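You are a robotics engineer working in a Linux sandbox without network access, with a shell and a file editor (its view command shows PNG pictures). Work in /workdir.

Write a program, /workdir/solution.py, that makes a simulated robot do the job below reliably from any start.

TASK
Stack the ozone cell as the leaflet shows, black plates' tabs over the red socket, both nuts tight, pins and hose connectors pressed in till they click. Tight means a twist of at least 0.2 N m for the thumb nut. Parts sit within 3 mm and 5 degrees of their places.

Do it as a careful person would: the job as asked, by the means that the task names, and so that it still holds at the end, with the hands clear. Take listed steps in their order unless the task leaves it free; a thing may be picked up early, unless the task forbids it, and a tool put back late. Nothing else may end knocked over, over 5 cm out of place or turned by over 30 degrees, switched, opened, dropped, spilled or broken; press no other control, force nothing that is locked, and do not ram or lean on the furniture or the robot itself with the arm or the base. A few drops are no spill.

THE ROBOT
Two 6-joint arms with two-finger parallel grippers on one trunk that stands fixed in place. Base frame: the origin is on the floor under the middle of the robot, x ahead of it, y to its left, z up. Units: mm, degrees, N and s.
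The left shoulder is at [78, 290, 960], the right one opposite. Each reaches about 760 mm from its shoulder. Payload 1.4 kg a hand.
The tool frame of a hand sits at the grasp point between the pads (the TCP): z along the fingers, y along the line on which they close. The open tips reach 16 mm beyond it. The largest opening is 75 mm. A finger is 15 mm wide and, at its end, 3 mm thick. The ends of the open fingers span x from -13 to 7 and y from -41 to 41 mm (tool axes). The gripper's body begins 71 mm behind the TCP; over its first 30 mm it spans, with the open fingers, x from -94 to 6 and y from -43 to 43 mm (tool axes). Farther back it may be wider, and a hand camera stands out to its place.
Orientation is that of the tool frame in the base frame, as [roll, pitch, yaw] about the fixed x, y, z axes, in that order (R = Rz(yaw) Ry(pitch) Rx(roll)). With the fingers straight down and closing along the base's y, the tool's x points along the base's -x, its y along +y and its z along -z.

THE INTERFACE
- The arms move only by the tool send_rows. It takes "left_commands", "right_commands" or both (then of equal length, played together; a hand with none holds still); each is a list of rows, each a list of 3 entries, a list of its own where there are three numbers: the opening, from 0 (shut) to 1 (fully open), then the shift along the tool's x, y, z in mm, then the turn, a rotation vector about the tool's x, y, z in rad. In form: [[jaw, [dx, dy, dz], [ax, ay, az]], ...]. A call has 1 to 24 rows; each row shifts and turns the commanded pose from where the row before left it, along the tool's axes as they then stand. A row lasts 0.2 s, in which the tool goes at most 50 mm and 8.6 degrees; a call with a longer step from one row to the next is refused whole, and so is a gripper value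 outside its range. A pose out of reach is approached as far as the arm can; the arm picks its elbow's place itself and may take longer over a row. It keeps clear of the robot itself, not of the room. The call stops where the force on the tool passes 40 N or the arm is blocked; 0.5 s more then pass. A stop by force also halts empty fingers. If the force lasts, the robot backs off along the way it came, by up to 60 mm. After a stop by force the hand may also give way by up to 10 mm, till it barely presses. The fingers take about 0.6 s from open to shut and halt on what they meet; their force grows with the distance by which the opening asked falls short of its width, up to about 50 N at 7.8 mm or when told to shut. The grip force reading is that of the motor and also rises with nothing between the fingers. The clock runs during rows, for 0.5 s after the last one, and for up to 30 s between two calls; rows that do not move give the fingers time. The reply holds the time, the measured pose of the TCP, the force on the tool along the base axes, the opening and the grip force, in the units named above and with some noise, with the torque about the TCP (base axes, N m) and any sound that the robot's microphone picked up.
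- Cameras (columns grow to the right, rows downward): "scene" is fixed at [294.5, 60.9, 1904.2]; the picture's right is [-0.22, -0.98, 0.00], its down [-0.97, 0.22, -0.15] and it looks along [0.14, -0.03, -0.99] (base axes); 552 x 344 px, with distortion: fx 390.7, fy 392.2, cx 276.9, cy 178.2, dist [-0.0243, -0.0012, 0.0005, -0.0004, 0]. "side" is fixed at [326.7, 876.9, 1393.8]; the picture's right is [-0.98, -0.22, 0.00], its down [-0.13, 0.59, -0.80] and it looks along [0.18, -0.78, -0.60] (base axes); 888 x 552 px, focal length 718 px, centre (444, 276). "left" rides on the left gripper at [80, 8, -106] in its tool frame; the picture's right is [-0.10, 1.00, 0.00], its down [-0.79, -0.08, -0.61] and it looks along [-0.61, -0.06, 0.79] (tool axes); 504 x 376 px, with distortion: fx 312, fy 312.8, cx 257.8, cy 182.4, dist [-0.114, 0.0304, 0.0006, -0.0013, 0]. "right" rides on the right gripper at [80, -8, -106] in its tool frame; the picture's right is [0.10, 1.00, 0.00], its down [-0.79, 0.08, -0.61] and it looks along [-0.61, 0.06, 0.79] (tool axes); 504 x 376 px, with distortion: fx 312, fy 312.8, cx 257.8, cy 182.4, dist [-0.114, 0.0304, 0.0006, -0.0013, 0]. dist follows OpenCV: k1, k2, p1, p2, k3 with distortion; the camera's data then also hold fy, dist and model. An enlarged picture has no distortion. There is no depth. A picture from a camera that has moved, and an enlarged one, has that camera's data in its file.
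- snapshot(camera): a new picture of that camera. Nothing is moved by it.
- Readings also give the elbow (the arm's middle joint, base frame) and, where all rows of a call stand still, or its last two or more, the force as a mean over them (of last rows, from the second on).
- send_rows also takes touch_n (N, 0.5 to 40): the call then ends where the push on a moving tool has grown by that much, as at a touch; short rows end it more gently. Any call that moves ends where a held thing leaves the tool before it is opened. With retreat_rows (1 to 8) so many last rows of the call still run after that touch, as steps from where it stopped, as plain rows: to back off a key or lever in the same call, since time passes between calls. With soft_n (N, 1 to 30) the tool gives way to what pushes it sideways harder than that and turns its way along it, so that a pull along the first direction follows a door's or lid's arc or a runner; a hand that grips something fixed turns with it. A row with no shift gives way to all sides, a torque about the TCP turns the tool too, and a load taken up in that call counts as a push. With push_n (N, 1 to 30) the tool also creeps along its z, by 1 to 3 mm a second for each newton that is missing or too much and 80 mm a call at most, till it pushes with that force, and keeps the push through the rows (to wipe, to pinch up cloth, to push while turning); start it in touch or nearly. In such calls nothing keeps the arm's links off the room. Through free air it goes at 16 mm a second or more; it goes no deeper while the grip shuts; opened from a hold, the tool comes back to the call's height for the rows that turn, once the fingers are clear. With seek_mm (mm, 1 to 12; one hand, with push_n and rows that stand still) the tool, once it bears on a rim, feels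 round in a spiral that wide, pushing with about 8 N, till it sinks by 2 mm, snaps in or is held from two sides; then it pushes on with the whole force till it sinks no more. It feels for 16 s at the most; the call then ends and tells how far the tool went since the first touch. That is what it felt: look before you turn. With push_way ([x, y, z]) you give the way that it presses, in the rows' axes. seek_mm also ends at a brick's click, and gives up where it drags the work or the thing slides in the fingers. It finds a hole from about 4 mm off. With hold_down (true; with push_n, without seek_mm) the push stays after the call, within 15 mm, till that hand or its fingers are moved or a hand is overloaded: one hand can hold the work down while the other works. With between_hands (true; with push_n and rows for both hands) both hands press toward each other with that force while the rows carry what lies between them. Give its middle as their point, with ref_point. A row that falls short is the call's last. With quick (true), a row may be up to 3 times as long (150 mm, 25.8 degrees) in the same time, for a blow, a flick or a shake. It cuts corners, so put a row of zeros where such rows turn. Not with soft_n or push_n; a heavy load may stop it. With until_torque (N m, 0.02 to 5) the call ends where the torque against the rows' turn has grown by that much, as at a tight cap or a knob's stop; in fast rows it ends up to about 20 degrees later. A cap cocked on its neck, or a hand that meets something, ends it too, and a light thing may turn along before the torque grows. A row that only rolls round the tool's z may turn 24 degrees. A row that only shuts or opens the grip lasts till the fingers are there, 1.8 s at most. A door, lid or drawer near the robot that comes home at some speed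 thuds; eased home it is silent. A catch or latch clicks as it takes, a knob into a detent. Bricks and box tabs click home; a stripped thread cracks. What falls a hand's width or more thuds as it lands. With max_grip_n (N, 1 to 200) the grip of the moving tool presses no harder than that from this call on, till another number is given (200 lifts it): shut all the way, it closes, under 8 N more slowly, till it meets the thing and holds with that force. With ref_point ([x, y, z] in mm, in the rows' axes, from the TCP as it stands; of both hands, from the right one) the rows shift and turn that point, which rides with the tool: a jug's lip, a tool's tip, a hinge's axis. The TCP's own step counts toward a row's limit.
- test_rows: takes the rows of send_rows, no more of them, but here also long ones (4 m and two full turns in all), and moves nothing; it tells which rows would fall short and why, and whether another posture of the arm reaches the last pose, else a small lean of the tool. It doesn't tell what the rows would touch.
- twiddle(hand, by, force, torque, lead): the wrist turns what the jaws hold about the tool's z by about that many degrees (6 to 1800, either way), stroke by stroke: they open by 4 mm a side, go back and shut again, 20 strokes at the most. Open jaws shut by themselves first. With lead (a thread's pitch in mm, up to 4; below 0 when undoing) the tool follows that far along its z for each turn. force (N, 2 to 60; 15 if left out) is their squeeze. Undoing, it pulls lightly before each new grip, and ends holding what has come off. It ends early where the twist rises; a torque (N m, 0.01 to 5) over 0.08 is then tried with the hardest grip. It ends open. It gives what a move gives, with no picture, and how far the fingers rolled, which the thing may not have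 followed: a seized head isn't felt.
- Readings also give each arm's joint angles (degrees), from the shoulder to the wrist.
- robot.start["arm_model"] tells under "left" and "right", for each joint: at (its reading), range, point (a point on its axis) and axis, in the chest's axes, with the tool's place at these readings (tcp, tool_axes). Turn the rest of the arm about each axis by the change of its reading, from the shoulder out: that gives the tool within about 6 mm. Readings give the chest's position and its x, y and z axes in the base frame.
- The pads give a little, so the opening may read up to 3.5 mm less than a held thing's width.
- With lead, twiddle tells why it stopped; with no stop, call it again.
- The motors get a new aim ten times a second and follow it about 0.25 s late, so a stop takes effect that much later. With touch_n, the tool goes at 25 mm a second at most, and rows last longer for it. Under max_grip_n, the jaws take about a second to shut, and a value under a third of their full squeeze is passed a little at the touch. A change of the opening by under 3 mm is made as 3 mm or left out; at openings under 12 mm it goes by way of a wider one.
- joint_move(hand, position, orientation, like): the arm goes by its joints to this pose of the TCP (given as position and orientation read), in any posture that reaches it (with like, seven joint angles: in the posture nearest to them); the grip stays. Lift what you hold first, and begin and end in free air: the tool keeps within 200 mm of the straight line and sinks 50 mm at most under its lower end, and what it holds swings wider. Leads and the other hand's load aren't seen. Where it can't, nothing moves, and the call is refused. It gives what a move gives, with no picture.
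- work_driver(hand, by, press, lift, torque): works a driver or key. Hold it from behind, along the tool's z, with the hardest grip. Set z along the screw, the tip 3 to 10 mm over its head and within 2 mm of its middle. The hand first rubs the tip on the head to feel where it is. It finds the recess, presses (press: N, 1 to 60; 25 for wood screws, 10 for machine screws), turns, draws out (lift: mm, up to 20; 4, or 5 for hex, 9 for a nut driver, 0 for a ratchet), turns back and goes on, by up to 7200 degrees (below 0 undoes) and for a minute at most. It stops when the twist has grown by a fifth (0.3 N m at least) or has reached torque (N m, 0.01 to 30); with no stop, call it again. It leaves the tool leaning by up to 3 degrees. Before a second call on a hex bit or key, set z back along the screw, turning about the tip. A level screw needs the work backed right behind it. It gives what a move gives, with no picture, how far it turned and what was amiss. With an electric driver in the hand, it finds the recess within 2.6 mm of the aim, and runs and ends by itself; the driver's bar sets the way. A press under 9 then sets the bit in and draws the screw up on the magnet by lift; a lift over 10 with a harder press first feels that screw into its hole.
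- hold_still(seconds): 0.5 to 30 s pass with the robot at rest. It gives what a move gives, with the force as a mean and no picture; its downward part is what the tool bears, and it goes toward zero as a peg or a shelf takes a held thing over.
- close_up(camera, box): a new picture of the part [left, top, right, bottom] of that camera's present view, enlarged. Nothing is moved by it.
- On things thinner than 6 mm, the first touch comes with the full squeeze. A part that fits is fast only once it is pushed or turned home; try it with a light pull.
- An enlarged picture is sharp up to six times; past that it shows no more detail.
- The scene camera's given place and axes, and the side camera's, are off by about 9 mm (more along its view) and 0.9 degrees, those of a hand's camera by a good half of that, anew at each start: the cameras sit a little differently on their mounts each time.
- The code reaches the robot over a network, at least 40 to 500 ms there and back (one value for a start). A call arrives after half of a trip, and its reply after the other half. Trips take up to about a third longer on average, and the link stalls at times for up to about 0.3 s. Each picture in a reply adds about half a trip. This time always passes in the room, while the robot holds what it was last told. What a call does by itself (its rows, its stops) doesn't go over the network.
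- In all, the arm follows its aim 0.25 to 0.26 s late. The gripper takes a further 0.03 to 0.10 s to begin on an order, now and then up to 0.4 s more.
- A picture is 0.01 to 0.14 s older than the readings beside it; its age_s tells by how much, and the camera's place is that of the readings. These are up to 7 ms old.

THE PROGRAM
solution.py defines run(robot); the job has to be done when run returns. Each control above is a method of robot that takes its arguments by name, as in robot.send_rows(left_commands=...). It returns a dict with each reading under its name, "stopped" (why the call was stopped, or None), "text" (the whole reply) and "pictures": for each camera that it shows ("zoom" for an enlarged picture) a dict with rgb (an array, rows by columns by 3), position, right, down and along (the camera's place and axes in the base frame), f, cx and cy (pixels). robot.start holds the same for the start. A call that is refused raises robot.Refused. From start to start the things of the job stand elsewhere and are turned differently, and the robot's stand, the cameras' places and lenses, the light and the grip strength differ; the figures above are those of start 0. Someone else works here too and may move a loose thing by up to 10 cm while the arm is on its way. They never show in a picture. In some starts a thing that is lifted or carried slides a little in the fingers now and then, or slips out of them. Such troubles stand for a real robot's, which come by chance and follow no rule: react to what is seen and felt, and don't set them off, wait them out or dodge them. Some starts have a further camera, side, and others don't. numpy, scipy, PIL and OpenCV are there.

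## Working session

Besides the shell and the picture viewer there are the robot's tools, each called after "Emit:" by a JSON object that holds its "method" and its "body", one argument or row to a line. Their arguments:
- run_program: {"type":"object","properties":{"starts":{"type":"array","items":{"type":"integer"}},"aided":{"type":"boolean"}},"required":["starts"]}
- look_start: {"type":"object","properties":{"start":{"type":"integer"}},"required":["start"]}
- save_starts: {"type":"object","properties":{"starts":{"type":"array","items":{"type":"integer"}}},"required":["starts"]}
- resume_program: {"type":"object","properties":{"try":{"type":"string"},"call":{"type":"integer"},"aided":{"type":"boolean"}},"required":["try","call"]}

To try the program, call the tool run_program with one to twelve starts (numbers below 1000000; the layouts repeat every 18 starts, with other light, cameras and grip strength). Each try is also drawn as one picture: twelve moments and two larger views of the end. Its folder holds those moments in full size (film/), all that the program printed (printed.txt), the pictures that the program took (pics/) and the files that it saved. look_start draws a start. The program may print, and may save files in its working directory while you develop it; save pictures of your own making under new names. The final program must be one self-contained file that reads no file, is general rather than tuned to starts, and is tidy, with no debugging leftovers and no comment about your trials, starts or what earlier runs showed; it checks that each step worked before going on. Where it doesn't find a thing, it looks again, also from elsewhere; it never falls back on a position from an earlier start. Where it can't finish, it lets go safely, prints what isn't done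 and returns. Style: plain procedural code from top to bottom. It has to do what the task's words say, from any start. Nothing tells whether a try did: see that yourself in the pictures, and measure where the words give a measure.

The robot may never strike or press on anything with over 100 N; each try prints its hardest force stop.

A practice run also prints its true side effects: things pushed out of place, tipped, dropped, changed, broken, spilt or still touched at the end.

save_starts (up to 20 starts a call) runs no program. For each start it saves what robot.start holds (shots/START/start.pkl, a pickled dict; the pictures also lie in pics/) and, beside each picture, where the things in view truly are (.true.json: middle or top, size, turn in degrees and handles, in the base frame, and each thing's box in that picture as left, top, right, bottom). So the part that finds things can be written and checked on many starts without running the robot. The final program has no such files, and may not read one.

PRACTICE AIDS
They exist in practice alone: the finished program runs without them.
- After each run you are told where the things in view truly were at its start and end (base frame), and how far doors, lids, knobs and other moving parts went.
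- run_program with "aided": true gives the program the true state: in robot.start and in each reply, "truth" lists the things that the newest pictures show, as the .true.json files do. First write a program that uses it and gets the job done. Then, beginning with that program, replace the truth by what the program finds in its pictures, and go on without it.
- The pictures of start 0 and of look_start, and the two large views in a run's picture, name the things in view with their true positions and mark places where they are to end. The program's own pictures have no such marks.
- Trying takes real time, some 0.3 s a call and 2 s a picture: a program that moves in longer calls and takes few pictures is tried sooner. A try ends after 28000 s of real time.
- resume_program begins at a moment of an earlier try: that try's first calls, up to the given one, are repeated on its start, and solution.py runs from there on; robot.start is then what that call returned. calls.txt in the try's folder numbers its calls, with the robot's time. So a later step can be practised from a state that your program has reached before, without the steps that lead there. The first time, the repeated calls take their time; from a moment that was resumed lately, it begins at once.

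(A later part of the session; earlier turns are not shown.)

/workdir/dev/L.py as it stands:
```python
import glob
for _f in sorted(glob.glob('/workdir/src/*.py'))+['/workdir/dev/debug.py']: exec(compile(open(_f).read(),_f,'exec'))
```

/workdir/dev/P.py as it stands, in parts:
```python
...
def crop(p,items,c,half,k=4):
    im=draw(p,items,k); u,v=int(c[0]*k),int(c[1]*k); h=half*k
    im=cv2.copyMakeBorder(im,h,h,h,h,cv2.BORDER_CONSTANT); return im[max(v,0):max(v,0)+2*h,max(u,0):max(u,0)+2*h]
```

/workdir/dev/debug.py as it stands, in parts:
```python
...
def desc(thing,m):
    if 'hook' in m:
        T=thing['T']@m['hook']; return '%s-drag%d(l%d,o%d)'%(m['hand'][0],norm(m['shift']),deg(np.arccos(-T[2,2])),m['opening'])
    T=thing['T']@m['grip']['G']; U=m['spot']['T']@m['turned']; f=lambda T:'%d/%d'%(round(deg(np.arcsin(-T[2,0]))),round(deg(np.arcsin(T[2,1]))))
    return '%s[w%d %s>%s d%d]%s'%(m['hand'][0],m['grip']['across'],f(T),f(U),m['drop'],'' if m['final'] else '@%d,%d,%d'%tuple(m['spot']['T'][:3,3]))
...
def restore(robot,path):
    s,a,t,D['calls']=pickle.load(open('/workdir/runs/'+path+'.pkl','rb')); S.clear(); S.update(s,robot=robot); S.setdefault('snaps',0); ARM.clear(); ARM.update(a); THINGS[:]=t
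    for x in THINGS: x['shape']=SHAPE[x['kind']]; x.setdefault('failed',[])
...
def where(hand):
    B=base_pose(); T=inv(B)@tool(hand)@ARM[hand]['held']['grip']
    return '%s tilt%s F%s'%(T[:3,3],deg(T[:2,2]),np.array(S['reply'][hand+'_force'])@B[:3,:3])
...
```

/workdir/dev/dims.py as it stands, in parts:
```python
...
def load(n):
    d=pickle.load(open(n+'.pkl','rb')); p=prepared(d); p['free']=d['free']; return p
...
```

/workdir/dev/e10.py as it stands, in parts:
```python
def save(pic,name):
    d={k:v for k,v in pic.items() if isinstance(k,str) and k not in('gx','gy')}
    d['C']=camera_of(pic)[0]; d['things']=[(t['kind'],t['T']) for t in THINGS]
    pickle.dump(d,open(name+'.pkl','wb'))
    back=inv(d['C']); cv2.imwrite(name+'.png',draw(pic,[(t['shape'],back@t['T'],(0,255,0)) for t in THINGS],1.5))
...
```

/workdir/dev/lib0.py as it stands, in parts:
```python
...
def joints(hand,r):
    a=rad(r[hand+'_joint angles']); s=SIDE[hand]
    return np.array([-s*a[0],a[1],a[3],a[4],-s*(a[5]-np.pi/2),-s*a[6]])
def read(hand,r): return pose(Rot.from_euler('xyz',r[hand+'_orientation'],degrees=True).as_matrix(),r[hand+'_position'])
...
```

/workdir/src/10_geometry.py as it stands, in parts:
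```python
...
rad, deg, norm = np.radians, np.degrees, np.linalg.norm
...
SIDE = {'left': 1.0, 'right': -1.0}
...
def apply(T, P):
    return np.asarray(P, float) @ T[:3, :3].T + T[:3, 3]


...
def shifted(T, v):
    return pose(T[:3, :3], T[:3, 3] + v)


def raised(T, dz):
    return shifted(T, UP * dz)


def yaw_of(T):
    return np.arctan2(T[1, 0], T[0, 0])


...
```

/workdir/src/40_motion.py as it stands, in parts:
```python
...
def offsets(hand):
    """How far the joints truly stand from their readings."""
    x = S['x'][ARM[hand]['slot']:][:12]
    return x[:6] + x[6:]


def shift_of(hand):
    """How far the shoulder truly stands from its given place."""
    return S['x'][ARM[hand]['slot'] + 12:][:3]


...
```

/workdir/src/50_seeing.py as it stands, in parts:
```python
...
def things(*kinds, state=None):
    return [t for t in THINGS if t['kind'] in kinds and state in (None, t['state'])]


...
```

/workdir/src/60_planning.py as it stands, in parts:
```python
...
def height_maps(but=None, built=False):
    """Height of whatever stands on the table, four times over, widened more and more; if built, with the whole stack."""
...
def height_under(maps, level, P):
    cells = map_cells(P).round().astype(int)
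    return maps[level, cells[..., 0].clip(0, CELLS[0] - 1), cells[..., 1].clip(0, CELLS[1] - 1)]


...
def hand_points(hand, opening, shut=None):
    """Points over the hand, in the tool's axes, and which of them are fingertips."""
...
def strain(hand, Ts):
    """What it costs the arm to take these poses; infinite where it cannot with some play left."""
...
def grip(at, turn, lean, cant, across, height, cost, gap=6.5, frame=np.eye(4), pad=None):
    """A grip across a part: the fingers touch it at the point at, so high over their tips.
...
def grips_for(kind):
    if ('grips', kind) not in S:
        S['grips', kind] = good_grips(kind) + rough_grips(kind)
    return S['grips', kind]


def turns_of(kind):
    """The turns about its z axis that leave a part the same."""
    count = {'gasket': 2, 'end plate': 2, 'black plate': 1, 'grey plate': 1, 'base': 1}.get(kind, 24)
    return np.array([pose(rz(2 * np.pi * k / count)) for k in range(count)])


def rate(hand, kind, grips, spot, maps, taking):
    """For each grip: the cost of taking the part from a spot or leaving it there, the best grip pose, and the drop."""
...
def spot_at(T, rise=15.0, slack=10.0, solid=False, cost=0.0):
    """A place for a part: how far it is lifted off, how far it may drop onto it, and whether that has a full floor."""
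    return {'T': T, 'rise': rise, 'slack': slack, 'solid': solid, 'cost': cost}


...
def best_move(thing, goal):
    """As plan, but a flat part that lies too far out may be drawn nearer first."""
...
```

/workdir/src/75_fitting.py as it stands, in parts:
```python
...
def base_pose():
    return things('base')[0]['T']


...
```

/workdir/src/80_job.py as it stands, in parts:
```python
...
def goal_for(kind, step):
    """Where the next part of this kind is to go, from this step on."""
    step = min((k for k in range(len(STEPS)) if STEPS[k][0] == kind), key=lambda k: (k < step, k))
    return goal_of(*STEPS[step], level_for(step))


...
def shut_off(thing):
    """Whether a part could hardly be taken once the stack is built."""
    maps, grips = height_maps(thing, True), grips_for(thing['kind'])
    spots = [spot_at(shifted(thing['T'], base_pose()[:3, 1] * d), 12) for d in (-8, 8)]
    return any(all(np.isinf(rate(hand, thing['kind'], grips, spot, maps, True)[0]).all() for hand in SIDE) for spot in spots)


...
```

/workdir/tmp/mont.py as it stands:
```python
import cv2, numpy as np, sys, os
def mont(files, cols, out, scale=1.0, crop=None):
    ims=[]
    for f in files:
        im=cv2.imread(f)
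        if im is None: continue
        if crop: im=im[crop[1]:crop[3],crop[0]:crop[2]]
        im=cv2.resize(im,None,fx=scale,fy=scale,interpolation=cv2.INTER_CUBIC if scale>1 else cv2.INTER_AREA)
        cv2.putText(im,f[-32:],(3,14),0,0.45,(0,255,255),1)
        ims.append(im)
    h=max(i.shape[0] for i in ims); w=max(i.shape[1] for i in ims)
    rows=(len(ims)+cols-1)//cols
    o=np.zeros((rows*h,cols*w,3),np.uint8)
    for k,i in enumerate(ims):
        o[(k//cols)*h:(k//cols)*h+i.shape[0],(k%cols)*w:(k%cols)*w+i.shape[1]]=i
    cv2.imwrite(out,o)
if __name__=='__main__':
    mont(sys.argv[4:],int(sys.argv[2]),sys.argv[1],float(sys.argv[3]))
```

```bash
cd /workdir && python3 - <<'P'
import pickle,numpy as np
exec(open('dev/L.py').read())
np.set_printoptions(precision=2,suppress=True,linewidth=200)
for run,a,b in (('042_start67',1066,1075),('042_start67',1152,1159),('042_start61',1099,1105),('042_start63',428,434)):
    J=pickle.load(open(f'runs/{run}/joints.pkl','rb'))
    for n,h,q,trim,way,push,r,F,M,w,held in J:
        if a<=n<=b: print(n,h[0],'q',deg(q).round(0),'lag',deg(q-r),'trim',deg(trim),F)
    print()
P
awk '$1>=335 && $1<=470' runs/042_start63/log.txt | grep -vE " (near|base) " | cut -c1-130 | head -44
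```

```text
1067 r q [54. 50. 76.  4. 42. 33.] lag [-0.15  0.06  0.17 -0.89  1.01 -0.38] trim [ 0.23 -1.29  1.29 -1.    0.88  0.8 ] [-0.3, 0.7, 1.2]
1068 r q [54. 52. 78. -1. 43. 33.] lag [-0.05  0.47 -0.76  0.14  0.99  0.05] trim [ 0.23 -1.29  1.29 -1.    0.88  0.8 ] [0.6, 0.8, 0.5]
1069 r q [54. 52. 78. -1. 43. 33.] lag [-0.09 -0.13  0.27 -0.41  0.66 -0.08] trim [ 0.19 -0.86  0.61 -0.87  0.9   0.8 ] [-0.2, -0.5, 1.1]
1070 r q [54. 52. 78. -1. 43. 33.] lag [-0.02  0.12 -0.26  0.16  0.98  0.05] trim [ 0.13 -0.94  0.77 -1.    0.9   0.75] [0.2, 0.7, 0.7]
1071 r q [54. 52. 78. -1. 43. 33.] lag [-0.   -0.1  -0.1   0.11  0.67  0.08] trim [ 0.12 -0.86  0.62 -0.9   0.9   0.78] [-0.9, -0.3, 1.1]
1072 r q [54. 52. 78. -1. 43. 33.] lag [-0.01  0.14  0.17 -0.17  0.73  0.07] trim [ 0.12 -0.92  0.56 -0.84  0.9   0.8 ] [0.2, 0.2, -0.9]
1073 r q [54. 52. 78. -1. 43. 33.] lag [-0.18 -0.15 -0.11 -0.    0.3  -0.  ] trim [ 0.11 -0.84  0.66 -0.94  0.9   0.8 ] [-0.3, -1.5, 0.1]
1074 r q [54. 53. 78. -1. 43. 33.] lag [-0.12  0.26 -0.12  0.09  0.39 -0.01] trim [ 0.01 -0.93  0.6  -0.95  0.9   0.8 ] [-0.3, 0.1, 0.8]
1075 r q [54. 53. 77. -0. 43. 33.] lag [-0.02 -0.12  0.35 -1.02  0.53 -0.09] trim [ 0.01 -0.93  0.6  -0.95  0.9   0.8 ] [-1.8, -1.6, 4.1]

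1153 r q [50. 46. 80.  4. 26. 23.] lag [ 0.04  0.37  0.2  -1.02  0.93 -0.1 ] trim [ 0.12 -1.8   1.5  -1.    0.9   0.8 ] [1.9, 2.2, -1.0]
1154 r q [50. 48. 82. -2. 26. 23.] lag [-0.11  0.68 -0.44 -0.37  0.54  0.12] trim [ 0.12 -1.8   1.5  -1.    0.9   0.8 ] [-0.1, -0.2, 1.4]
1155 r q [50. 48. 82. -2. 26. 23.] lag [ 0.18  0.11 -0.31 -0.08  0.71 -0.03] trim [ 0.02 -1.19  1.11 -1.    0.9   0.8 ] [-1.5, -0.4, 0.4]
1156 r q [50. 48. 82. -2. 26. 23.] lag [ 0.04 -0.17  0.29 -0.64  0.73 -0.06] trim [ 0.13 -1.12  0.92 -1.    0.9   0.78] [-0.1, 0.2, 1.4]
1157 r q [50. 48. 82. -2. 26. 23.] lag [-0.    0.    0.31 -0.7   0.8   0.16] trim [ 0.15 -1.22  1.1  -1.    0.9   0.75] [-0.7, -0.2, 0.9]
1158 r q [50. 48. 82. -2. 26. 23.] lag [-0.1   0.01 -0.04 -0.43  0.53 -0.28] trim [ 0.14 -1.22  1.29 -1.    0.9   0.8 ] [-0.9, -1.0, 0.5]
1159 r q [50. 48. 82. -2. 26. 23.] lag [-0.02  0.06 -0.41 -0.47  0.62 -0.07] trim [ 0.08 -1.21  1.26 -1.    0.9   0.63] [-2.5, -2.3, 0.2]

1099 r q [  53.   61.   51.   60.   48. -104.] lag [ 0.29 -0.44  1.17 -1.53  0.05 -0.08] trim [-0.47 -0.24 -0.34  0.42 -0.14 -0.45] [-0.5, -1.2, -1.3]
1100 r q [  54.   63.   54.   55.   48. -104.] lag [ 0.26  0.11 -0.09  0.1   0.35  0.36] trim [-0.47 -0.24 -0.34  0.42 -0.14 -0.45] [-0.3, 0.7, 0.6]
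1101 r q [  54.   63.   54.   55.   48. -104.] lag [-0.02 -0.56  1.1  -1.37 -0.02 -0.28] trim [-0.23 -0.14 -0.42  0.51  0.18 -0.12] [-1.0, -2.4, 1.0]
1102 r q [  54.   63.   54.   55.   48. -104.] lag [ 0.02  0.56 -1.14  1.07 -0.17  0.16] trim [-0.24 -0.48  0.24 -0.31  0.17 -0.29] [0.2, -0.9, 0.6]
1103 r q [  54.   63.   54.   55.   48. -104.] lag [-0.1  -0.4   0.88 -0.69 -0.08 -0.29] trim [-0.23 -0.14 -0.45  0.34  0.07 -0.19] [-0.6, -0.8, 0.4]
1104 r q [  54.   63.   54.   55.   48. -104.] lag [ 0.04  0.89  1.06 -0.03 -2.43 -0.37] trim [-0.29 -0.38  0.08 -0.08  0.02 -0.37] [0.2, -2.1, 3.6]
1105 r q [  54.   63.   54.   55.   48. -104.] lag [ 0.12  1.05  0.57  0.42 -2.53  0.08] trim [-0.27  0.15  0.72 -0.1  -0.9  -0.59] [-1.0, -1.1, 4.4]

428 r q [ 33.  37. 100.  -3. -30. -39.] lag [-0.04 -0.09  0.22  1.04  1.02 -0.08] trim [0.07 1.47 0.38 1.   0.9  0.1 ] [-0.5, 0.1, 3.5]
429 r q [ 33.  37. 100.  -3. -30. -39.] lag [-0.04 -0.1   0.21  0.99  1.1   0.15] trim [0.07 1.47 0.38 1.   0.9  0.1 ] [-1.1, -1.7, 5.9]
430 r q [ 33.  37. 100.  -3. -30. -39.] lag [-0.1  -0.03  0.17  0.88  1.02 -0.19] trim [0.03 1.38 0.57 1.   0.9  0.24] [-1.2, -1.3, 4.3]
431 r q [ 33.  37. 100.  -3. -30. -39.] lag [-0.01  0.09 -0.1   1.04  0.93  0.  ] trim [-0.03  1.36  0.67  1.    0.9   0.13] [-0.9, -1.9, 5.8]
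432 r q [ 33.  37. 100.  -3. -30. -39.] lag [ 0.06  0.04  0.09  0.7   1.08 -0.03] trim [-0.03  1.41  0.61  1.    0.9   0.13] [-2.9, -1.7, 5.1]
433 r q [ 33.  37. 100.  -3. -30. -39.] lag [ 0.01  0.09 -0.    0.77  0.97  0.13] trim [0.   1.43 0.66 1.   0.9  0.11] [-3.2, -2.7, 4.3]
434 r q [ 33.  37. 100.  -3. -30. -39.] lag [0.01 0.05 0.01 0.82 0.96 0.18] trim [0.01 1.49 0.66 1.   0.9  0.19] [-1.8, -2.6, 6.9]

336 held grey plate (0.81 0.82) 292 [1.7 -0.2 0.9 0.5 0.3 0. ] 51.4
340 land 0 0.00 0.00 0.52 [1.3 0.7 84.9] tilt[-0.4 -0.9] F[0.7 2. -0.2] 51.4
342 ledge 0 0 0 64.9 (-0.80 -0.80 -1.30)
343 low 50.0 57.5 (-0.50 -0.20 -1.00) 51.4
346 set 0.79 [0.1 0.6 1.3 -0.4 -0.8 -0.1] <p346>
346 CK 7 clock 893.6 real 785
346 move 8 gasket [646.3 -54.9 756.6] r[w10 50/-5>50/-5 d8]
354 look gasket (0.98 262 4.31) [646.2 -54.8 756.6] <p354>
357 down -7.55 [0.9 -0.3 -7.5] (-2.50 -0.70 0.80)
364 held gasket (0.89 0.94) 302 [-5.5 -0.1 -4. -0.4 0.1 -0. ] 9.00
366 land 0 0.00 0.00 0.29 [1.8 -2.2 99.9] tilt[-0.3 0.6] F[-2.4 3.7 5. ] 9.00
367 held gasket (0.89 0.89) 282 [-0.9 -0. 0.1 -0.9 -0.3 -0. ] 9.00
367 at [2.2 -2.6 102. ] tilt[-0.6 0.1] F[-2.4 3.7 5. ]
375 land 1 0.00 0.00 0.48 [2.1 -1.5 100.9] tilt[-0.8 0.2] F[-3.2 5.7 7.4] 9.00
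376 held gasket (0.92 0.92) 235 [0.1 0. 0.5 -0.2 0.2 -0. ] 9.00
376 at [2.4 -1.5 101. ] tilt[-0.6 0.1] F[-3.2 5.7 7.4]
381 land 2 -0.25 0.00 0.53 [1.8 -1.4 101.1] tilt[-0.7 0.6] F[-2.5 3.3 6.2] 9.00
382 held gasket (0.88 0.88) 225 [-0.1 0. 0.2 -0.8 -0. 0. ] 9.00
382 at [2. -1.5 100.8] tilt[-0.7 0.1] F[-2.5 3.3 6.2]
387 land 3 -0.25 0.00 0.50 [1.9 -1.6 100.2] tilt[-1.2 0.4] F[-2.5 2.8 5.2] 9.00
388 held gasket (0.84 0.84) 276 [0.6 0. 0.5 -3.7 0.1 0.1] 9.00
388 at [2.8 -1.4 98.4] tilt[-0.8 -2. ] F[-2.5 2.8 5.2]
391 land 4 -0.25 0.00 0.43 [2.7 -2.2 98.7] tilt[-1.1 1.1] F[-1.9 3.1 4. ] 9.00
392 held gasket (0.79 0.80) 255 [-1.6 -0. -0.8 -1. -0.8 -0.1] 9.00
392 at [3.5 -1.7 100.2] tilt[-1.8 0.7] F[-1.9 3.1 4. ]
395 land 5 0.00 0.00 0.42 [3.6 -3.4 99.8] tilt[-1.7 1. ] F[-3.6 4. 5.8] 9.00
396 held gasket (0.74 0.74) 232 [-0.1 0. 0.2 -0.3 0. 0. ] 9.00
396 at [4.3 -3.2 100.2] tilt[-1.7 0.8] F[-3.6 4. 5.8]
402 land 6 0.00 0.00 0.36 [3.4 -3.1 100.2] tilt[-1.4 0.9] F[-3. 2.5 5.3] 9.00
403 held gasket (0.70 0.72) 272 [-0.9 -2. 0.8 -1.3 -0.5 -0.9] 9.00
403 at [4.9 -4.9 100.8] tilt[-1.7 0.8] F[-3. 2.5 5.3]
408 land 7 0.00 0.00 0.38 [4.5 -4. 101.4] tilt[-1.1 0.7] F[-2.5 3.3 6.7] 9.00
409 held gasket (0.79 0.79) 268 [-0.7 -0.1 -1.2 -0.9 -0.8 -0.7] 9.00
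409 at [4.6 -3.5 102.7] tilt[-1.7 0.8] F[-2.5 3.3 6.7]
417 land 8 0.00 0.00 2.35 [4.8 -2.8 101.8] tilt[-1.3 1. ] F[-4.7 5.3 9.4] 9.00
418 held gasket (0.75 0.76) 262 [-0.6 -0. -0.4 -0.6 -0.4 -0.1] 9.00
418 at [5.5 -2.7 103.1] tilt[-1.7 0.8] F[-4.7 5.3 9.4]
426 land 9 0.00 0.00 2.50 [4.6 -2.4 102.5] tilt[-1.4 0.9] F[-4. 5. 10.3] 9.00
427 held gasket (0.73 0.73) 258 [-0.9 0. -0.1 -0.1 -0.3 -0. ] 9.00
427 at [5.4 -2.1 103.6] tilt[-1.7 0.9] F[-4. 5. 10.3]
434 TROUBLE the arm does not come to rest where it should
438 held gasket (0.41 0.41) 274 [1.2 0. 0.3 -3.3 -0.3 0.1] 9.00
454 move 8 gasket [629.1 -256.7 757. ] r[w10 20/-5>20/-5 d6]
459 look gasket (0.99 234 7.12) [631.9 -261.2 757. ] <p459>
```

```bash
cd /workdir && awk '/ CK 15 /{f=1} f' runs/042_start61/log.txt | grep -vE " (base|near) " | cut -c1-150 | head -48; python3 - <<'P'
from PIL import Image
im=Image.open('/workdir/runs/042_start61/film.png'); print(im.size)
W,H=im.size
ims=[]
for s in (54,61,62,63,65,66,67,68,71):
    im=Image.open(f'/workdir/runs/042_start{s}/film.png'); ims.append(im)
ims[1].save('/workdir/tmp/a.png')
P
```

```text
892 CK 15 clock 2403.2 real 2338
898 inspect connector (0.71 0.36 0.64 0.31) [291.6 -352.4 747.9] [0.6 -0.8 -0. ] <p898>
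904 inspect connector (0.45 0.21 0.46 0.12) [654.9 -202.3 747.1] [-0.5 0.9 -0. ] <p904>
904 move 16 connector [291.7 -352.3 747.9] r[w16 -35/0>55/0 d0]
910 look connector (0.54 399 3.18) [289. -351.4 747.9] <p910>
912 down 0.72 [1.2 -2. 0.7] (-0.30 0.60 0.50)
921 held connector (0.57 0.58) 454 [-0.6 0.3 0.7 -0.4 1.7 0.1] 14.7
922 over [18.7 -1.8 106.5] tilt[0.5 0.6] F[0.9 -2.3 0.2] 
925 land 0 0.00 0.00 0.35 [20.9 -0.7 75.6] tilt[-0. 0.4] F[-0.8 1.5 1.1] 14.7
926 push 3 [19.8 -0.4 75.5] tilt[0.3 0.2] F[0. 0.3 1.7]
927 push 6 [18.5 0. 74.5] tilt[0.9 -0.1] F[-0.4 0.4 4.9]
928 push 8 [17.9 0.5 73.9] tilt[1. -0.1] F[-1.3 1.7 7.6]
929 push 0 [19.5 -1.2 76. ] tilt[0.3 0.3] F[0.2 0.5 -0.8]
931 held connector (0.56 0.57) 274 [-0.4 0. 0.4 -0. -0.3 -0. ] 14.7
931 at [21. -1.2 75.3] tilt[0.1 0.6] F[0.2 0.5 -0.8]
939 land 1 0.00 0.00 0.70 [20. -1. 74.9] tilt[0.1 0.4] F[-0.5 2.1 2.2] 14.7
940 push 3 [17.6 -1.5 74.5] tilt[0.6 0.3] F[-1.5 1.7 3.1]
941 push 6 [18.5 -0. 73.6] tilt[0.7 0.1] F[0.2 -0.8 7.3]
942 push 8 [17.9 0.2 72.9] tilt[0.6 0.2] F[-1.6 -0.1 8.8]
943 push 0 [20.2 -1.2 75. ] tilt[-0.2 0.6] F[-1.2 2.7 0.8]
943 at [20.1 -1.1 75.2] tilt[-0.2 0.6] F[-1.2 2.7 0.8]
950 land 2 -1.00 0.25 0.36 [18.6 -0.6 75. ] tilt[0.2 0.4] F[-0.1 -0.5 1. ] 14.7
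951 push 3 [17.4 -1.1 74.6] tilt[0.4 0.3] F[-0.5 1.4 2.6]
952 push 6 [17.5 -0.1 73.4] tilt[0.4 0. ] F[-0.8 1.4 7.4]
953 push 8 [17.4 0.5 73.1] tilt[0.1 -0.1] F[-0.1 -1.1 9.2]
954 push 0 [19.1 -0.5 75.2] tilt[-0.8 0.3] F[-0.1 -0.8 1.1]
954 at [19.1 -0.5 75.2] tilt[-0.8 0.3] F[-0.1 -0.8 1.1]
957 land 3 0.75 0.50 0.21 [20.4 0.5 75.2] tilt[0.1 0.3] F[-0.3 1.4 1.5] 14.7
958 push 3 [20.2 0.9 74.9] tilt[0.1 0.5] F[0.7 0.5 1.4]
959 push 6 [19.1 0.6 73.9] tilt[0.7 0.4] F[0.2 1.4 4.2]
960 push 8 [18.2 0.6 73.4] tilt[0.7 0.2] F[-0.9 0.4 7.4]
961 push 0 [20.3 -0.2 76.5] tilt[0.3 0.4] F[-0.9 1.7 -0.6]
963 held connector (0.52 0.54) 344 [-2.5 0.2 3.1 -0.4 -0.2 -0.1] 14.7
963 at [24.2 0.2 75.7] tilt[0.4 0.4] F[-0.9 1.7 -0.6]
968 land 4 0.00 0.00 0.43 [20.6 -0. 74.4] tilt[0.1 0.3] F[-1.8 0.5 2. ] 14.7
969 push 3 [20.4 0.2 74.3] tilt[0.2 0.4] F[-0.2 -3.1 2.3]
970 push 6 [18.7 0.3 73.3] tilt[0.7 0.3] F[1.2 -3.2 5. ]
971 push 8 [18.7 0.8 72.3] tilt[0.9 0.2] F[-1. 0.8 7.8]
972 push 0 [20.9 -0.8 74.7] tilt[0. 0.6] F[-0.7 1.2 -0. ]
972 at [20.9 -0.8 75. ] tilt[-0.1 0.6] F[-0.7 1.2 -0. ]
979 land 5 -1.25 0.00 0.21 [18.8 -0.3 74.5] tilt[0.1 0.1] F[-1.5 1.2 1.9] 14.7
980 push 3 [18.6 0.3 74.3] tilt[0.3 -0.2] F[0.1 -1.1 3.9]
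981 push 6 [17.1 0.2 73. ] tilt[0.5 -0.2] F[-0.7 -0.9 6.5]
982 push 8 [17.4 1.2 72.4] tilt[0.5 -0.2] F[-0.6 -0.7 10.1]
983 push 0 [19.7 -0.4 74.5] tilt[-0.2 0.2] F[-1.5 1.5 0.4]
983 at [19.7 -0.4 74.8] tilt[-0.2 0.2] F[-1.5 1.5 0.4]
986 land 6 0.25 -1.00 0.25 [20.7 -1.3 74.6] tilt[0.1 0.3] F[-2.3 2.9 1.6] 14.7
987 push 3 [20.4 -1.3 74.5] tilt[0.2 0.3] F[0.6 -1.3 3.1]
(1280, 1000)
```

```bash
cd /workdir && awk '$1>=986' runs/042_start61/log.txt | grep -vE " (base|near) " | cut -c1-130 | grep -vE "push (3|6) " | head -60; python3 - <<'P'
from PIL import Image
ims=[]
out=Image.new('RGB',(640*3,400*3))
for k,s in enumerate((54,61,62,63,65,66,67,68,71)):
    im=Image.open(f'/workdir/runs/042_start{s}/film.png'); out.paste(im.crop((640,600,1280,1000)),(640*(k%3),400*(k//3)))
out.save('/workdir/tmp/a.png')
P
python3 tmp/mont.py tmp/b.png 3 0.8 runs/042_start61/p921.jpg runs/042_start61/p931.jpg runs/042_start61/p963.jpg
```

```text
986 land 6 0.25 -1.00 0.25 [20.7 -1.3 74.6] tilt[0.1 0.3] F[-2.3 2.9 1.6] 14.7
989 push 8 [19.6 -0.6 72.7] tilt[0.5 -0. ] F[-2.2 1.3 8.2]
990 push 0 [21.3 -2.5 74.8] tilt[-0.1 0.3] F[-0.9 1.3 1.4]
992 held connector (0.58 0.58) 279 [-0.8 0.1 1.1 -0. -0.8 -0.2] 14.7
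992 at [23.2 -2.6 75.4] tilt[-0.9 0.6] F[-0.9 1.3 1.4]
1000 land 7 -1.00 0.00 0.94 [19.8 -1.3 75.3] tilt[0.2 0.5] F[-0.7 -0.1 1.7] 14.7
1003 push 8 [17.7 0.2 73. ] tilt[0.8 -0.1] F[-2.5 1.8 10.6]
1004 push 0 [19.9 -2.3 75.1] tilt[-0.1 0.4] F[-1. 1.3 2. ]
1004 at [19.9 -2.3 75.2] tilt[-0.2 0.4] F[-1. 1.3 2. ]
1012 land 8 -1.25 0.25 0.64 [19.4 -0.6 75.5] tilt[0.1 0.4] F[-1.2 1.5 1.1] 14.7
1015 push 8 [18.4 2.1 72.9] tilt[0.6 -0.6] F[-2.4 1.1 9.9]
1016 push 0 [19.9 0.5 75.1] tilt[-0.3 -0.2] F[0.2 2.4 1.1]
1016 at [19.9 0.5 75.1] tilt[-0.3 -0.2] F[0.2 2.4 1.1]
1019 land 9 -2.25 0.00 0.17 [17.7 0.2 74.8] tilt[0. 0.1] F[-1.3 0.6 1.1] 14.5
1022 push 8 [13.1 3.7 66.9] tilt[1.1 -0.9] F[-3.8 3.1 10.1]
1023 push 0 [17.2 0.9 69.4] tilt[0.1 0.1] F[-1.3 1.3 1. ]
1025 push 10 [15.3 2.6 66.9] tilt[0.7 -0.1] F[-0.4 0.4 9.9]
1026 push 12 [14.8 3.2 66.1] tilt[0.8 -0.4] F[-0.5 1.6 13.4]
1027 push 14 [14.7 4.3 65.3] tilt[0.9 -0.9] F[-1.5 2.3 15.9]
1028 push 0 [16.9 0.8 69.2] tilt[-0.2 -0.3] F[-0.5 2.3 1.5]
1030 left False [498.7 59.9 807.7] 
1030 press connector 25.5 l[w12 20/0>20/0 d0]
1039 look connector (0.63 272 4.46) [498.7 59.9 807.7] <p1039>
1039 TROUBLE the connector is not where it was
1052 CK 16 clock 2797.9 real 2926
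1052 move 17 connector [654.5 -202. 746.8] r[w10 -5/-30>-5/0 d0]@356,-106,748
1058 look connector (0.63 345 0.74) [654.3 -202.7 746.8] <p1058>
1065 down 1.30 [1.9 0.2 1.3] (-2.10 0.00 3.30)
1072 held connector (0.70 0.74) 474 [5.7 0.5 1.6 -0.5 2.1 -0.7] 8.40
1079 move 17 connector [362.4 -108.8 748. ] r[w16 45/0>-45/0 d0]
1085 look connector (0.61 261 1.75) [364.2 -113.1 748. ] <p1085>
1089 down 1.01 [-0.2 -0.6 1. ] (-2.30 0.60 7.20)
1098 held connector (0.62 0.63) 359 [-0.2 0.5 -1.3 0.1 0.2 0.3] 14.3
1099 over [-23.2 -1.3 107.3] tilt[0.6 -0.1] F[-1.2 0.5 -1.3] 
1105 TROUBLE the arm does not come to rest where it should
1111 held connector (0.64 0.65) 269 [-0.9 0.1 1.3 0.3 -0.4 0.2] 14.3
1133 inspect connector (0.51 0.29 0.47 0.23) [340. 60.2 748. ] [0.7 -0.7 -0. ] <p1133>
1133 move 17 connector [396.4 -83.9 748. ] r[w16 45/0>-45/0 d0]
1143 look connector (0.62 271 2.01) [395.1 -86.8 747.8] <p1143>
1145 down 0.25 [-1.5 -0.7 0.2] (-0.90 -2.10 4.30)
1154 held connector (0.51 0.52) 335 [0.2 0.5 0.6 -0.3 0.5 0.1] 14.3
1155 over [-22.9 -1.4 104.9] tilt[0.4 0. ] F[2.5 -0.2 -0.1] 
1158 land 0 0.00 0.00 0.28 [-19.7 -0.7 73.4] tilt[0. 0.5] F[-0.4 0.9 1.3] 14.3
1161 push 8 [-20.2 1.4 61.6] tilt[0.3 -0. ] F[-0.9 2.2 8.2]
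1162 push 0 [-20.8 -0.4 64.3] tilt[0.6 0.7] F[-3.1 0.7 -0. ]
1164 push 10 [-20.8 1.5 61.3] tilt[0.5 -0.4] F[-1.5 1.6 9. ]
1165 push 12 [-21.4 1.5 59.5] tilt[0.5 -0.1] F[0.2 0.3 13. ]
1166 TEXT heard: snap
1166 push 14 [-21.1 2.7 55.1] tilt[0.7 -0.2] F[-1.1 1.5 14.9]
1167 push 0 [-22.3 -1.5 58.8] tilt[1. 1.4] F[0.2 1. 1.5]
1169 left True [498.1 20.3 804.7] 
1169 CK 17 clock 3113.5 real 3179
```

View /workdir/tmp/a.png

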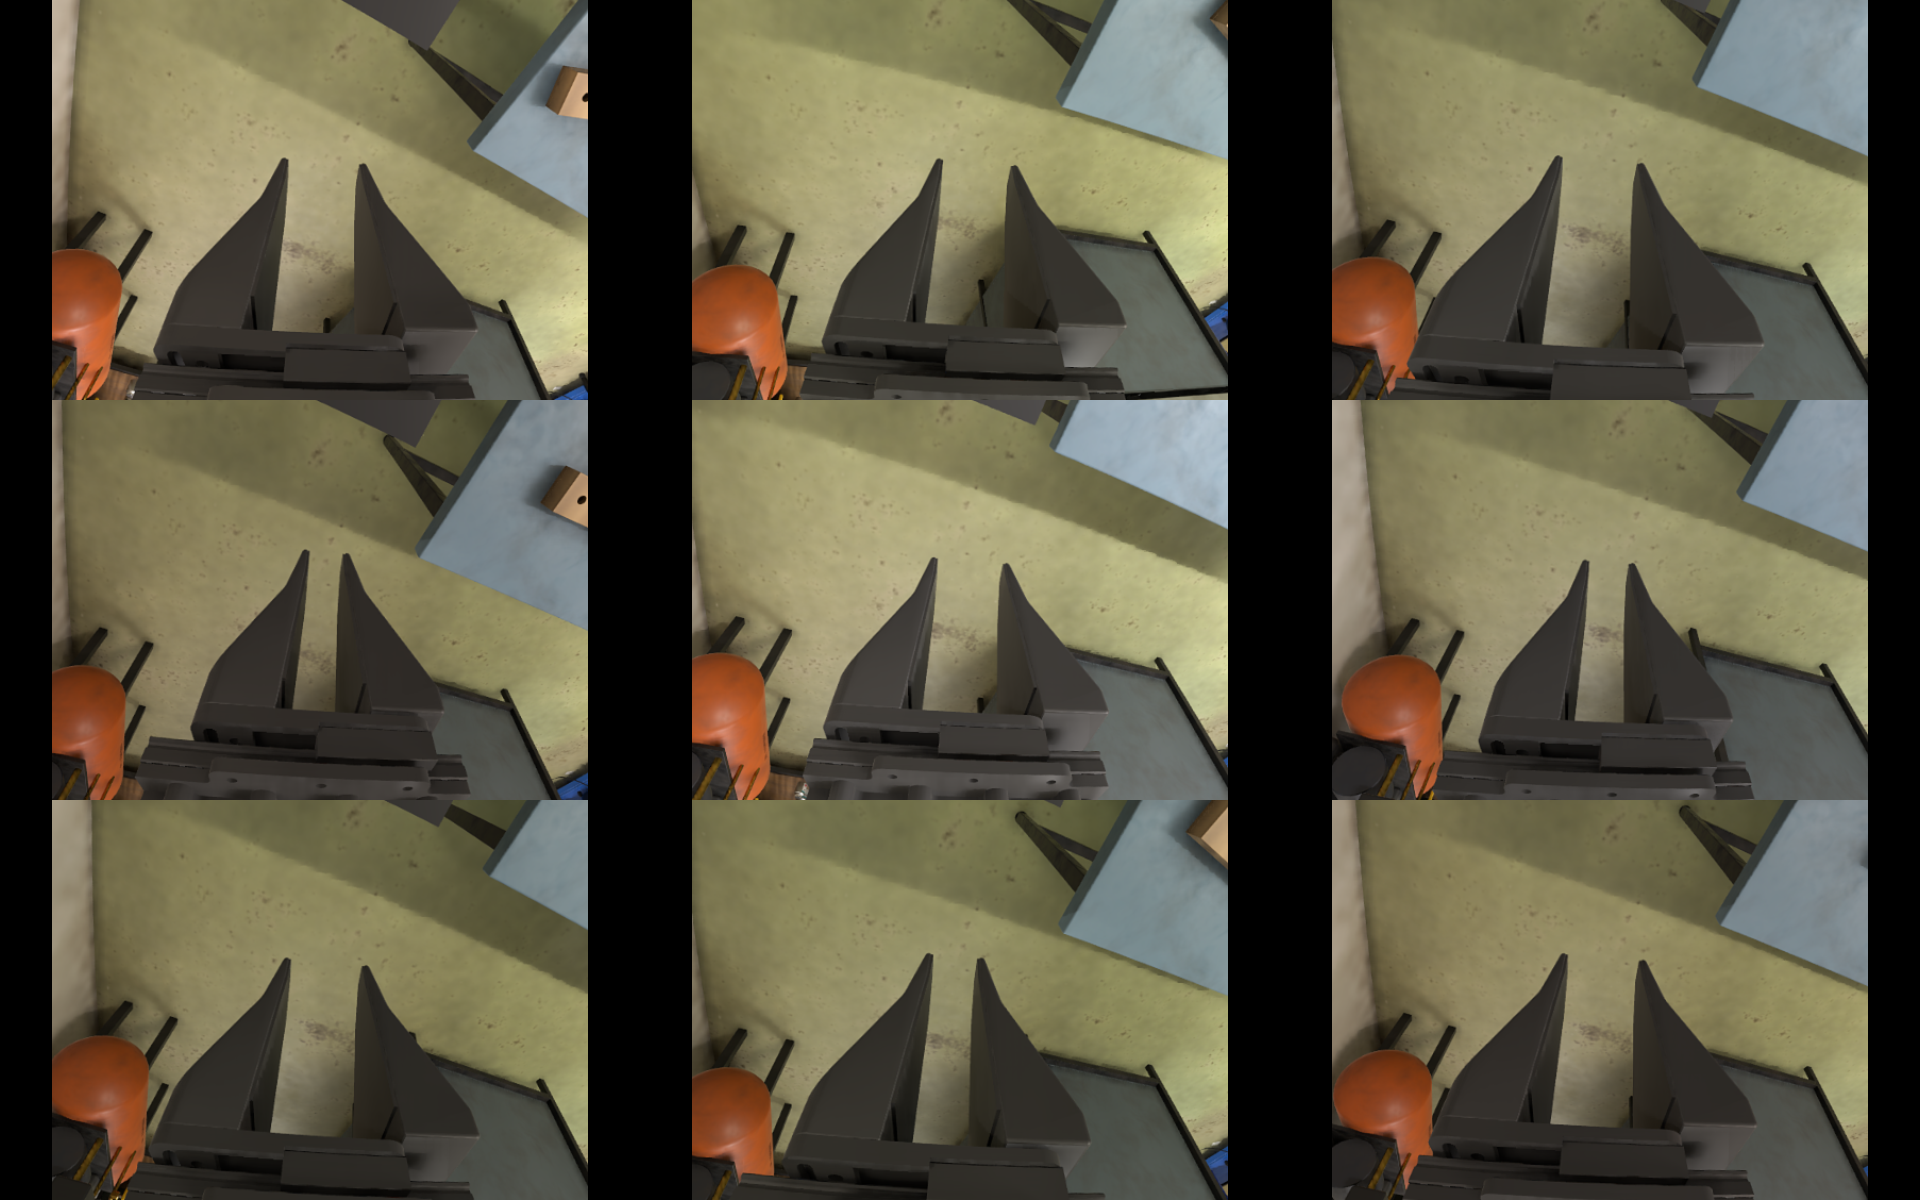

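View /workdir/tmp/b.png

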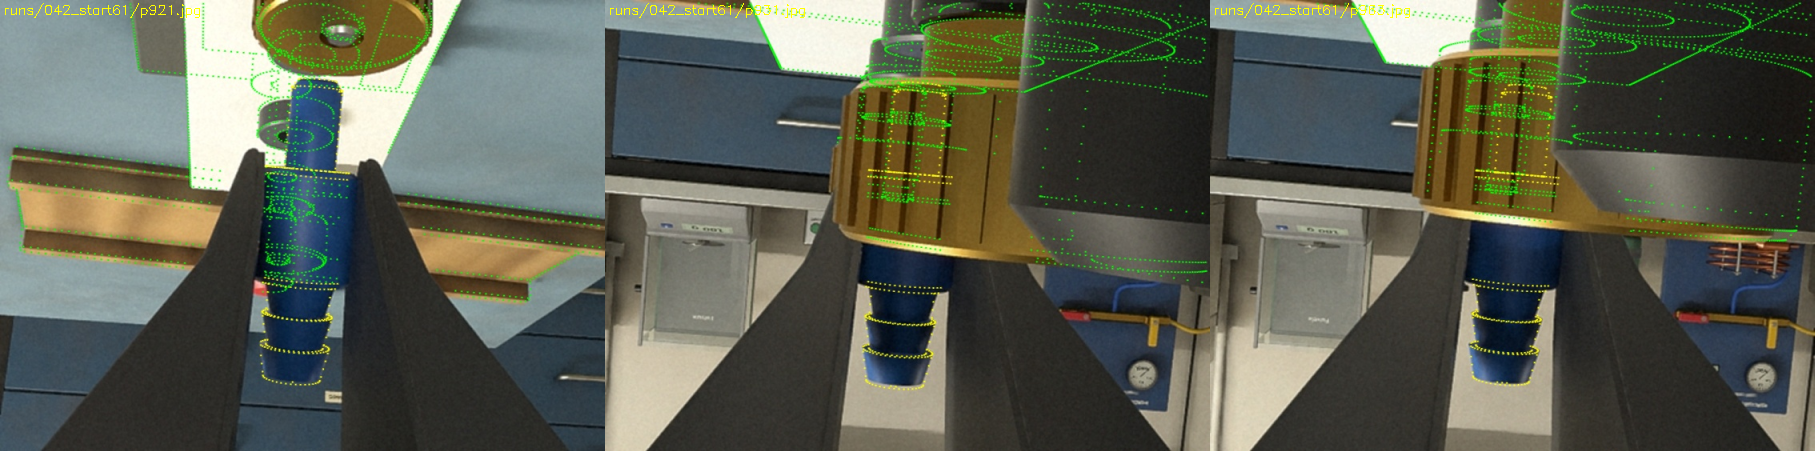

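```bash
cd /workdir; cat > dev/g1.py <<'P'
exec(open('/workdir/dev/L.py').read())
import time
for ck in ('start','8'):
    restore(None,'042_start56/ck_'+ck)
    t=things('end plate')[0]; print(ck,t['T'][:3,3],deg(yaw_of(t['T'])),base_pose()[:3,3],shut_off(t))
    for built in (False,True):
        maps,grips=height_maps(t,built),grips_for('end plate')
        for d in (-8,0,8):
          for hand in SIDE:
            c,G,dr=rate(hand,'end plate',grips,spot_at(shifted(t['T'],base_pose()[:3,1]*d),12),maps,True)
            ok=np.flatnonzero(np.isfinite(c))
            if len(ok): print(built,d,hand,[(grips[i]['across'],round(deg(np.arcsin(-(t['T']@G[i])[2,0]))),round(c[i])) for i in ok][:9],len(ok))
    c,m=best_move(t,goal_for('end plate',9)); print(c, m and np.isfinite(c) and desc(t,m))
P
python3 dev/g1.py; for s in 54 61 62 66; do echo == $s; grep -B5 -E "TROUBLE (the fingers|no bush|the pin does)" runs/042_start$s/log.txt | grep -vE " (near|base|CK) " | cut -c1-150; done
```

```text
start [658.8 147.8 740.1] 113.31052650819075 [506.   40.5 743.8] False
False -8 left [(52, 45, 56)] 1
False 0 left [(52, 45, 23), (52, 45, 49)] 2
False 8 left [(52, 40, 18), (52, 45, 11), (52, 45, 20), (52, 45, 45)] 4
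True -8 left [(52, 45, 56)] 1
True 0 left [(52, 45, 23), (52, 45, 49)] 2
True 8 left [(52, 40, 18), (52, 45, 11), (52, 45, 20), (52, 45, 45)] 4
76.66021468647544 l[w52 45/0>45/0 d0]
8 [657.7 147.4 739.7] 113.41470353415917 [504.9  40.  743.3] True
inf False
== 54
935 inspect connector (0.68 0.37 0.62 0.33) [348.9 -411.8 748. ] [0.5 -0.8 0. ] <p935>
940 inspect connector (0.67 0.27 0.61 0.25) [430.6 -279.6 748. ] [1. -0.1 -0. ] <p940>
940 move 16 connector [349.1 -412. 748. ] r[w16 -30/0>60/0 d0]
945 look connector (0.66 392 2.36) [347.8 -411. 748.1] <p945>
948 down 19.6 [3.3 -2.2 19.6] (-1.50 -0.60 5.90)
948 TROUBLE the fingers do not get down beside the connector
== 61
401 set 0.85 [-0.1 0. -0.1 -0.1 -0.1 0. ] <p401>
401 move 11 bush [400.8 85.4 740. ] r[w18 20/0>20/0 d1]
409 look bush (0.70 132 34.6) [400.9 85.3 740.2] <p409>
412 down 7.21 [1.8 1. 7.2] (-1.70 -1.00 5.60)
412 TROUBLE the fingers do not get down beside the bush
== 62
377 land 0 0.00 0.00 0.27 [63. 0.5 84.2] tilt[-0.2 -0.7] F[-0.2 -0.8 0.7] 16.7
379 ledge 0 0 0 70.5 (1.00 0.50 -0.20)
380 low 69.0 72.1 (-1.30 0.90 -1.00) 16.7
383 set 0.73 [0.1 -0.1 0.1 0.1 0.1 -0. ] <p383>
383 TROUBLE no bush can be reached
--
432 set 0.82 [0.6 -0.1 0.6 -0.1 0.3 0. ] <p432>
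432 move 12 nut [365.3 -9. 740. ] l[w26 0/0>0/0 d0]
438 look nut (0.78 278 0.41) [365.3 -8.9 740.1] <p438>
441 down -0.31 [-0.3 0.7 -0.3] (-0.30 -0.30 0.30)
442 TROUBLE the fingers missed the nut
== 66
850 up 1.50 2.60 [101.4 0.1 24.3] tilt[-0.1 0.5] F[1.1 -1.8 -0.5]
851 peck [101.4 -0. 20.8] tilt[-0.2 0.6] F[-1.1 -0.1 4. ] 
852 push 4 [99. -0.6 19. ] tilt[0.7 -0.2] F[-0.7 1. 3.3]
853 push 7 [98.1 -0.8 16.8] tilt[0.8 -0.1] F[-0.8 1.7 9.1]
854 push 0 [100.4 -2. 19.9] tilt[0.2 0.5] F[0. -0.7 2.8]
854 TROUBLE the pin does not find its socket
```

```bash
cd /workdir && cat > dev/g1.py <<'P'
exec(open('/workdir/dev/L.py').read())
for ck in ('start','4','8'):
    restore(None,'042_start56/ck_'+ck)
    t=things('end plate')[0]; maps=height_maps(t); print(ck,deg(offsets('left')),shift_of('left'),t['T'][2,:3]*57)
    for lean in (35,40,45,50):
      for x in (-36,-18,0,18,36):
        g=grip([x,0,6],0,lean,0,52,5.7,0)
        for U in turns_of('end plate'):
            T=t['T']@U@g['G']; s=strain('left',T)
            if np.isfinite(s):
                P,tips=hand_points('left',g['opening'],52); W=apply(T,P)
                h=W[:,2]-height_under(maps,np.where(tips,0,2),W)-np.where(tips,0,4); i=h.argmin()
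                print(' ',lean,x,round(float(s)),round(float(strain('left',raised(T,12))),0),h[i].round(1),P[i],W[i])
P
python3 dev/g1.py | head -60
```

```text
start [ 0.2 -0.5  0.8 -1.5 -0.5  1.2] [ 0.5 -2.3  1.5] [ 0.   0.1 57. ]
  45 -36 12 13.0 -0.7 [ 7.  35.  16.5] [676.5 195.1 739.3]
  45 -18 37 39.0 -0.7 [ 7.  35.  16.5] [683.7 178.6 739.3]
  50 -36 0 0.0 -11.8 [ 88.7  20.  -99.3] [607.4 317.8 751.1]
  50 -18 6 7.0 -11.8 [ 88.7  20.  -99.3] [614.5 301.2 751.1]
  50 0 24 25.0 -11.8 [ 88.7  20.  -99.3] [621.6 284.7 751.1]
4 [ 0.1 -0.2  0.8 -1.4 -1.   1. ] [-0.2 -3.5  1.9] [-0.   0.1 57. ]
  45 -36 11 11.0 -1.0 [ 7.  35.  16.5] [675.4 194.8 739. ]
  45 -18 34 36.0 -1.0 [ 7.  35.  16.5] [682.6 178.3 739. ]
  50 -36 0 0.0 -10.3 [ 88.7  20.  -99.3] [606.1 317.4 750.7]
  50 -18 5 6.0 -10.3 [ 88.7  20.  -99.3] [613.2 300.9 750.8]
  50 0 22 23.0 -9.4 [ 102.1   20.  -116.7] [611.6 304.5 751.7]
8 [ 0.2 -0.3  0.8 -1.4 -1.   1. ] [-0.3 -3.6  2.1] [-0.   0.1 57. ]
  45 -36 10 11.0 -1.1 [ 7.  35.  16.5] [675.3 194.8 738.9]
  45 -18 34 35.0 -1.1 [ 7.  35.  16.5] [682.4 178.3 738.9]
  50 -36 0 0.0 -10.4 [ 88.7  20.  -99.3] [605.9 317.4 750.6]
  50 -18 5 5.0 -10.4 [ 88.7  20.  -99.3] [613.1 300.8 750.6]
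  50 0 22 22.0 -9.5 [ 102.1   20.  -116.7] [611.5 304.5 751.5]
```

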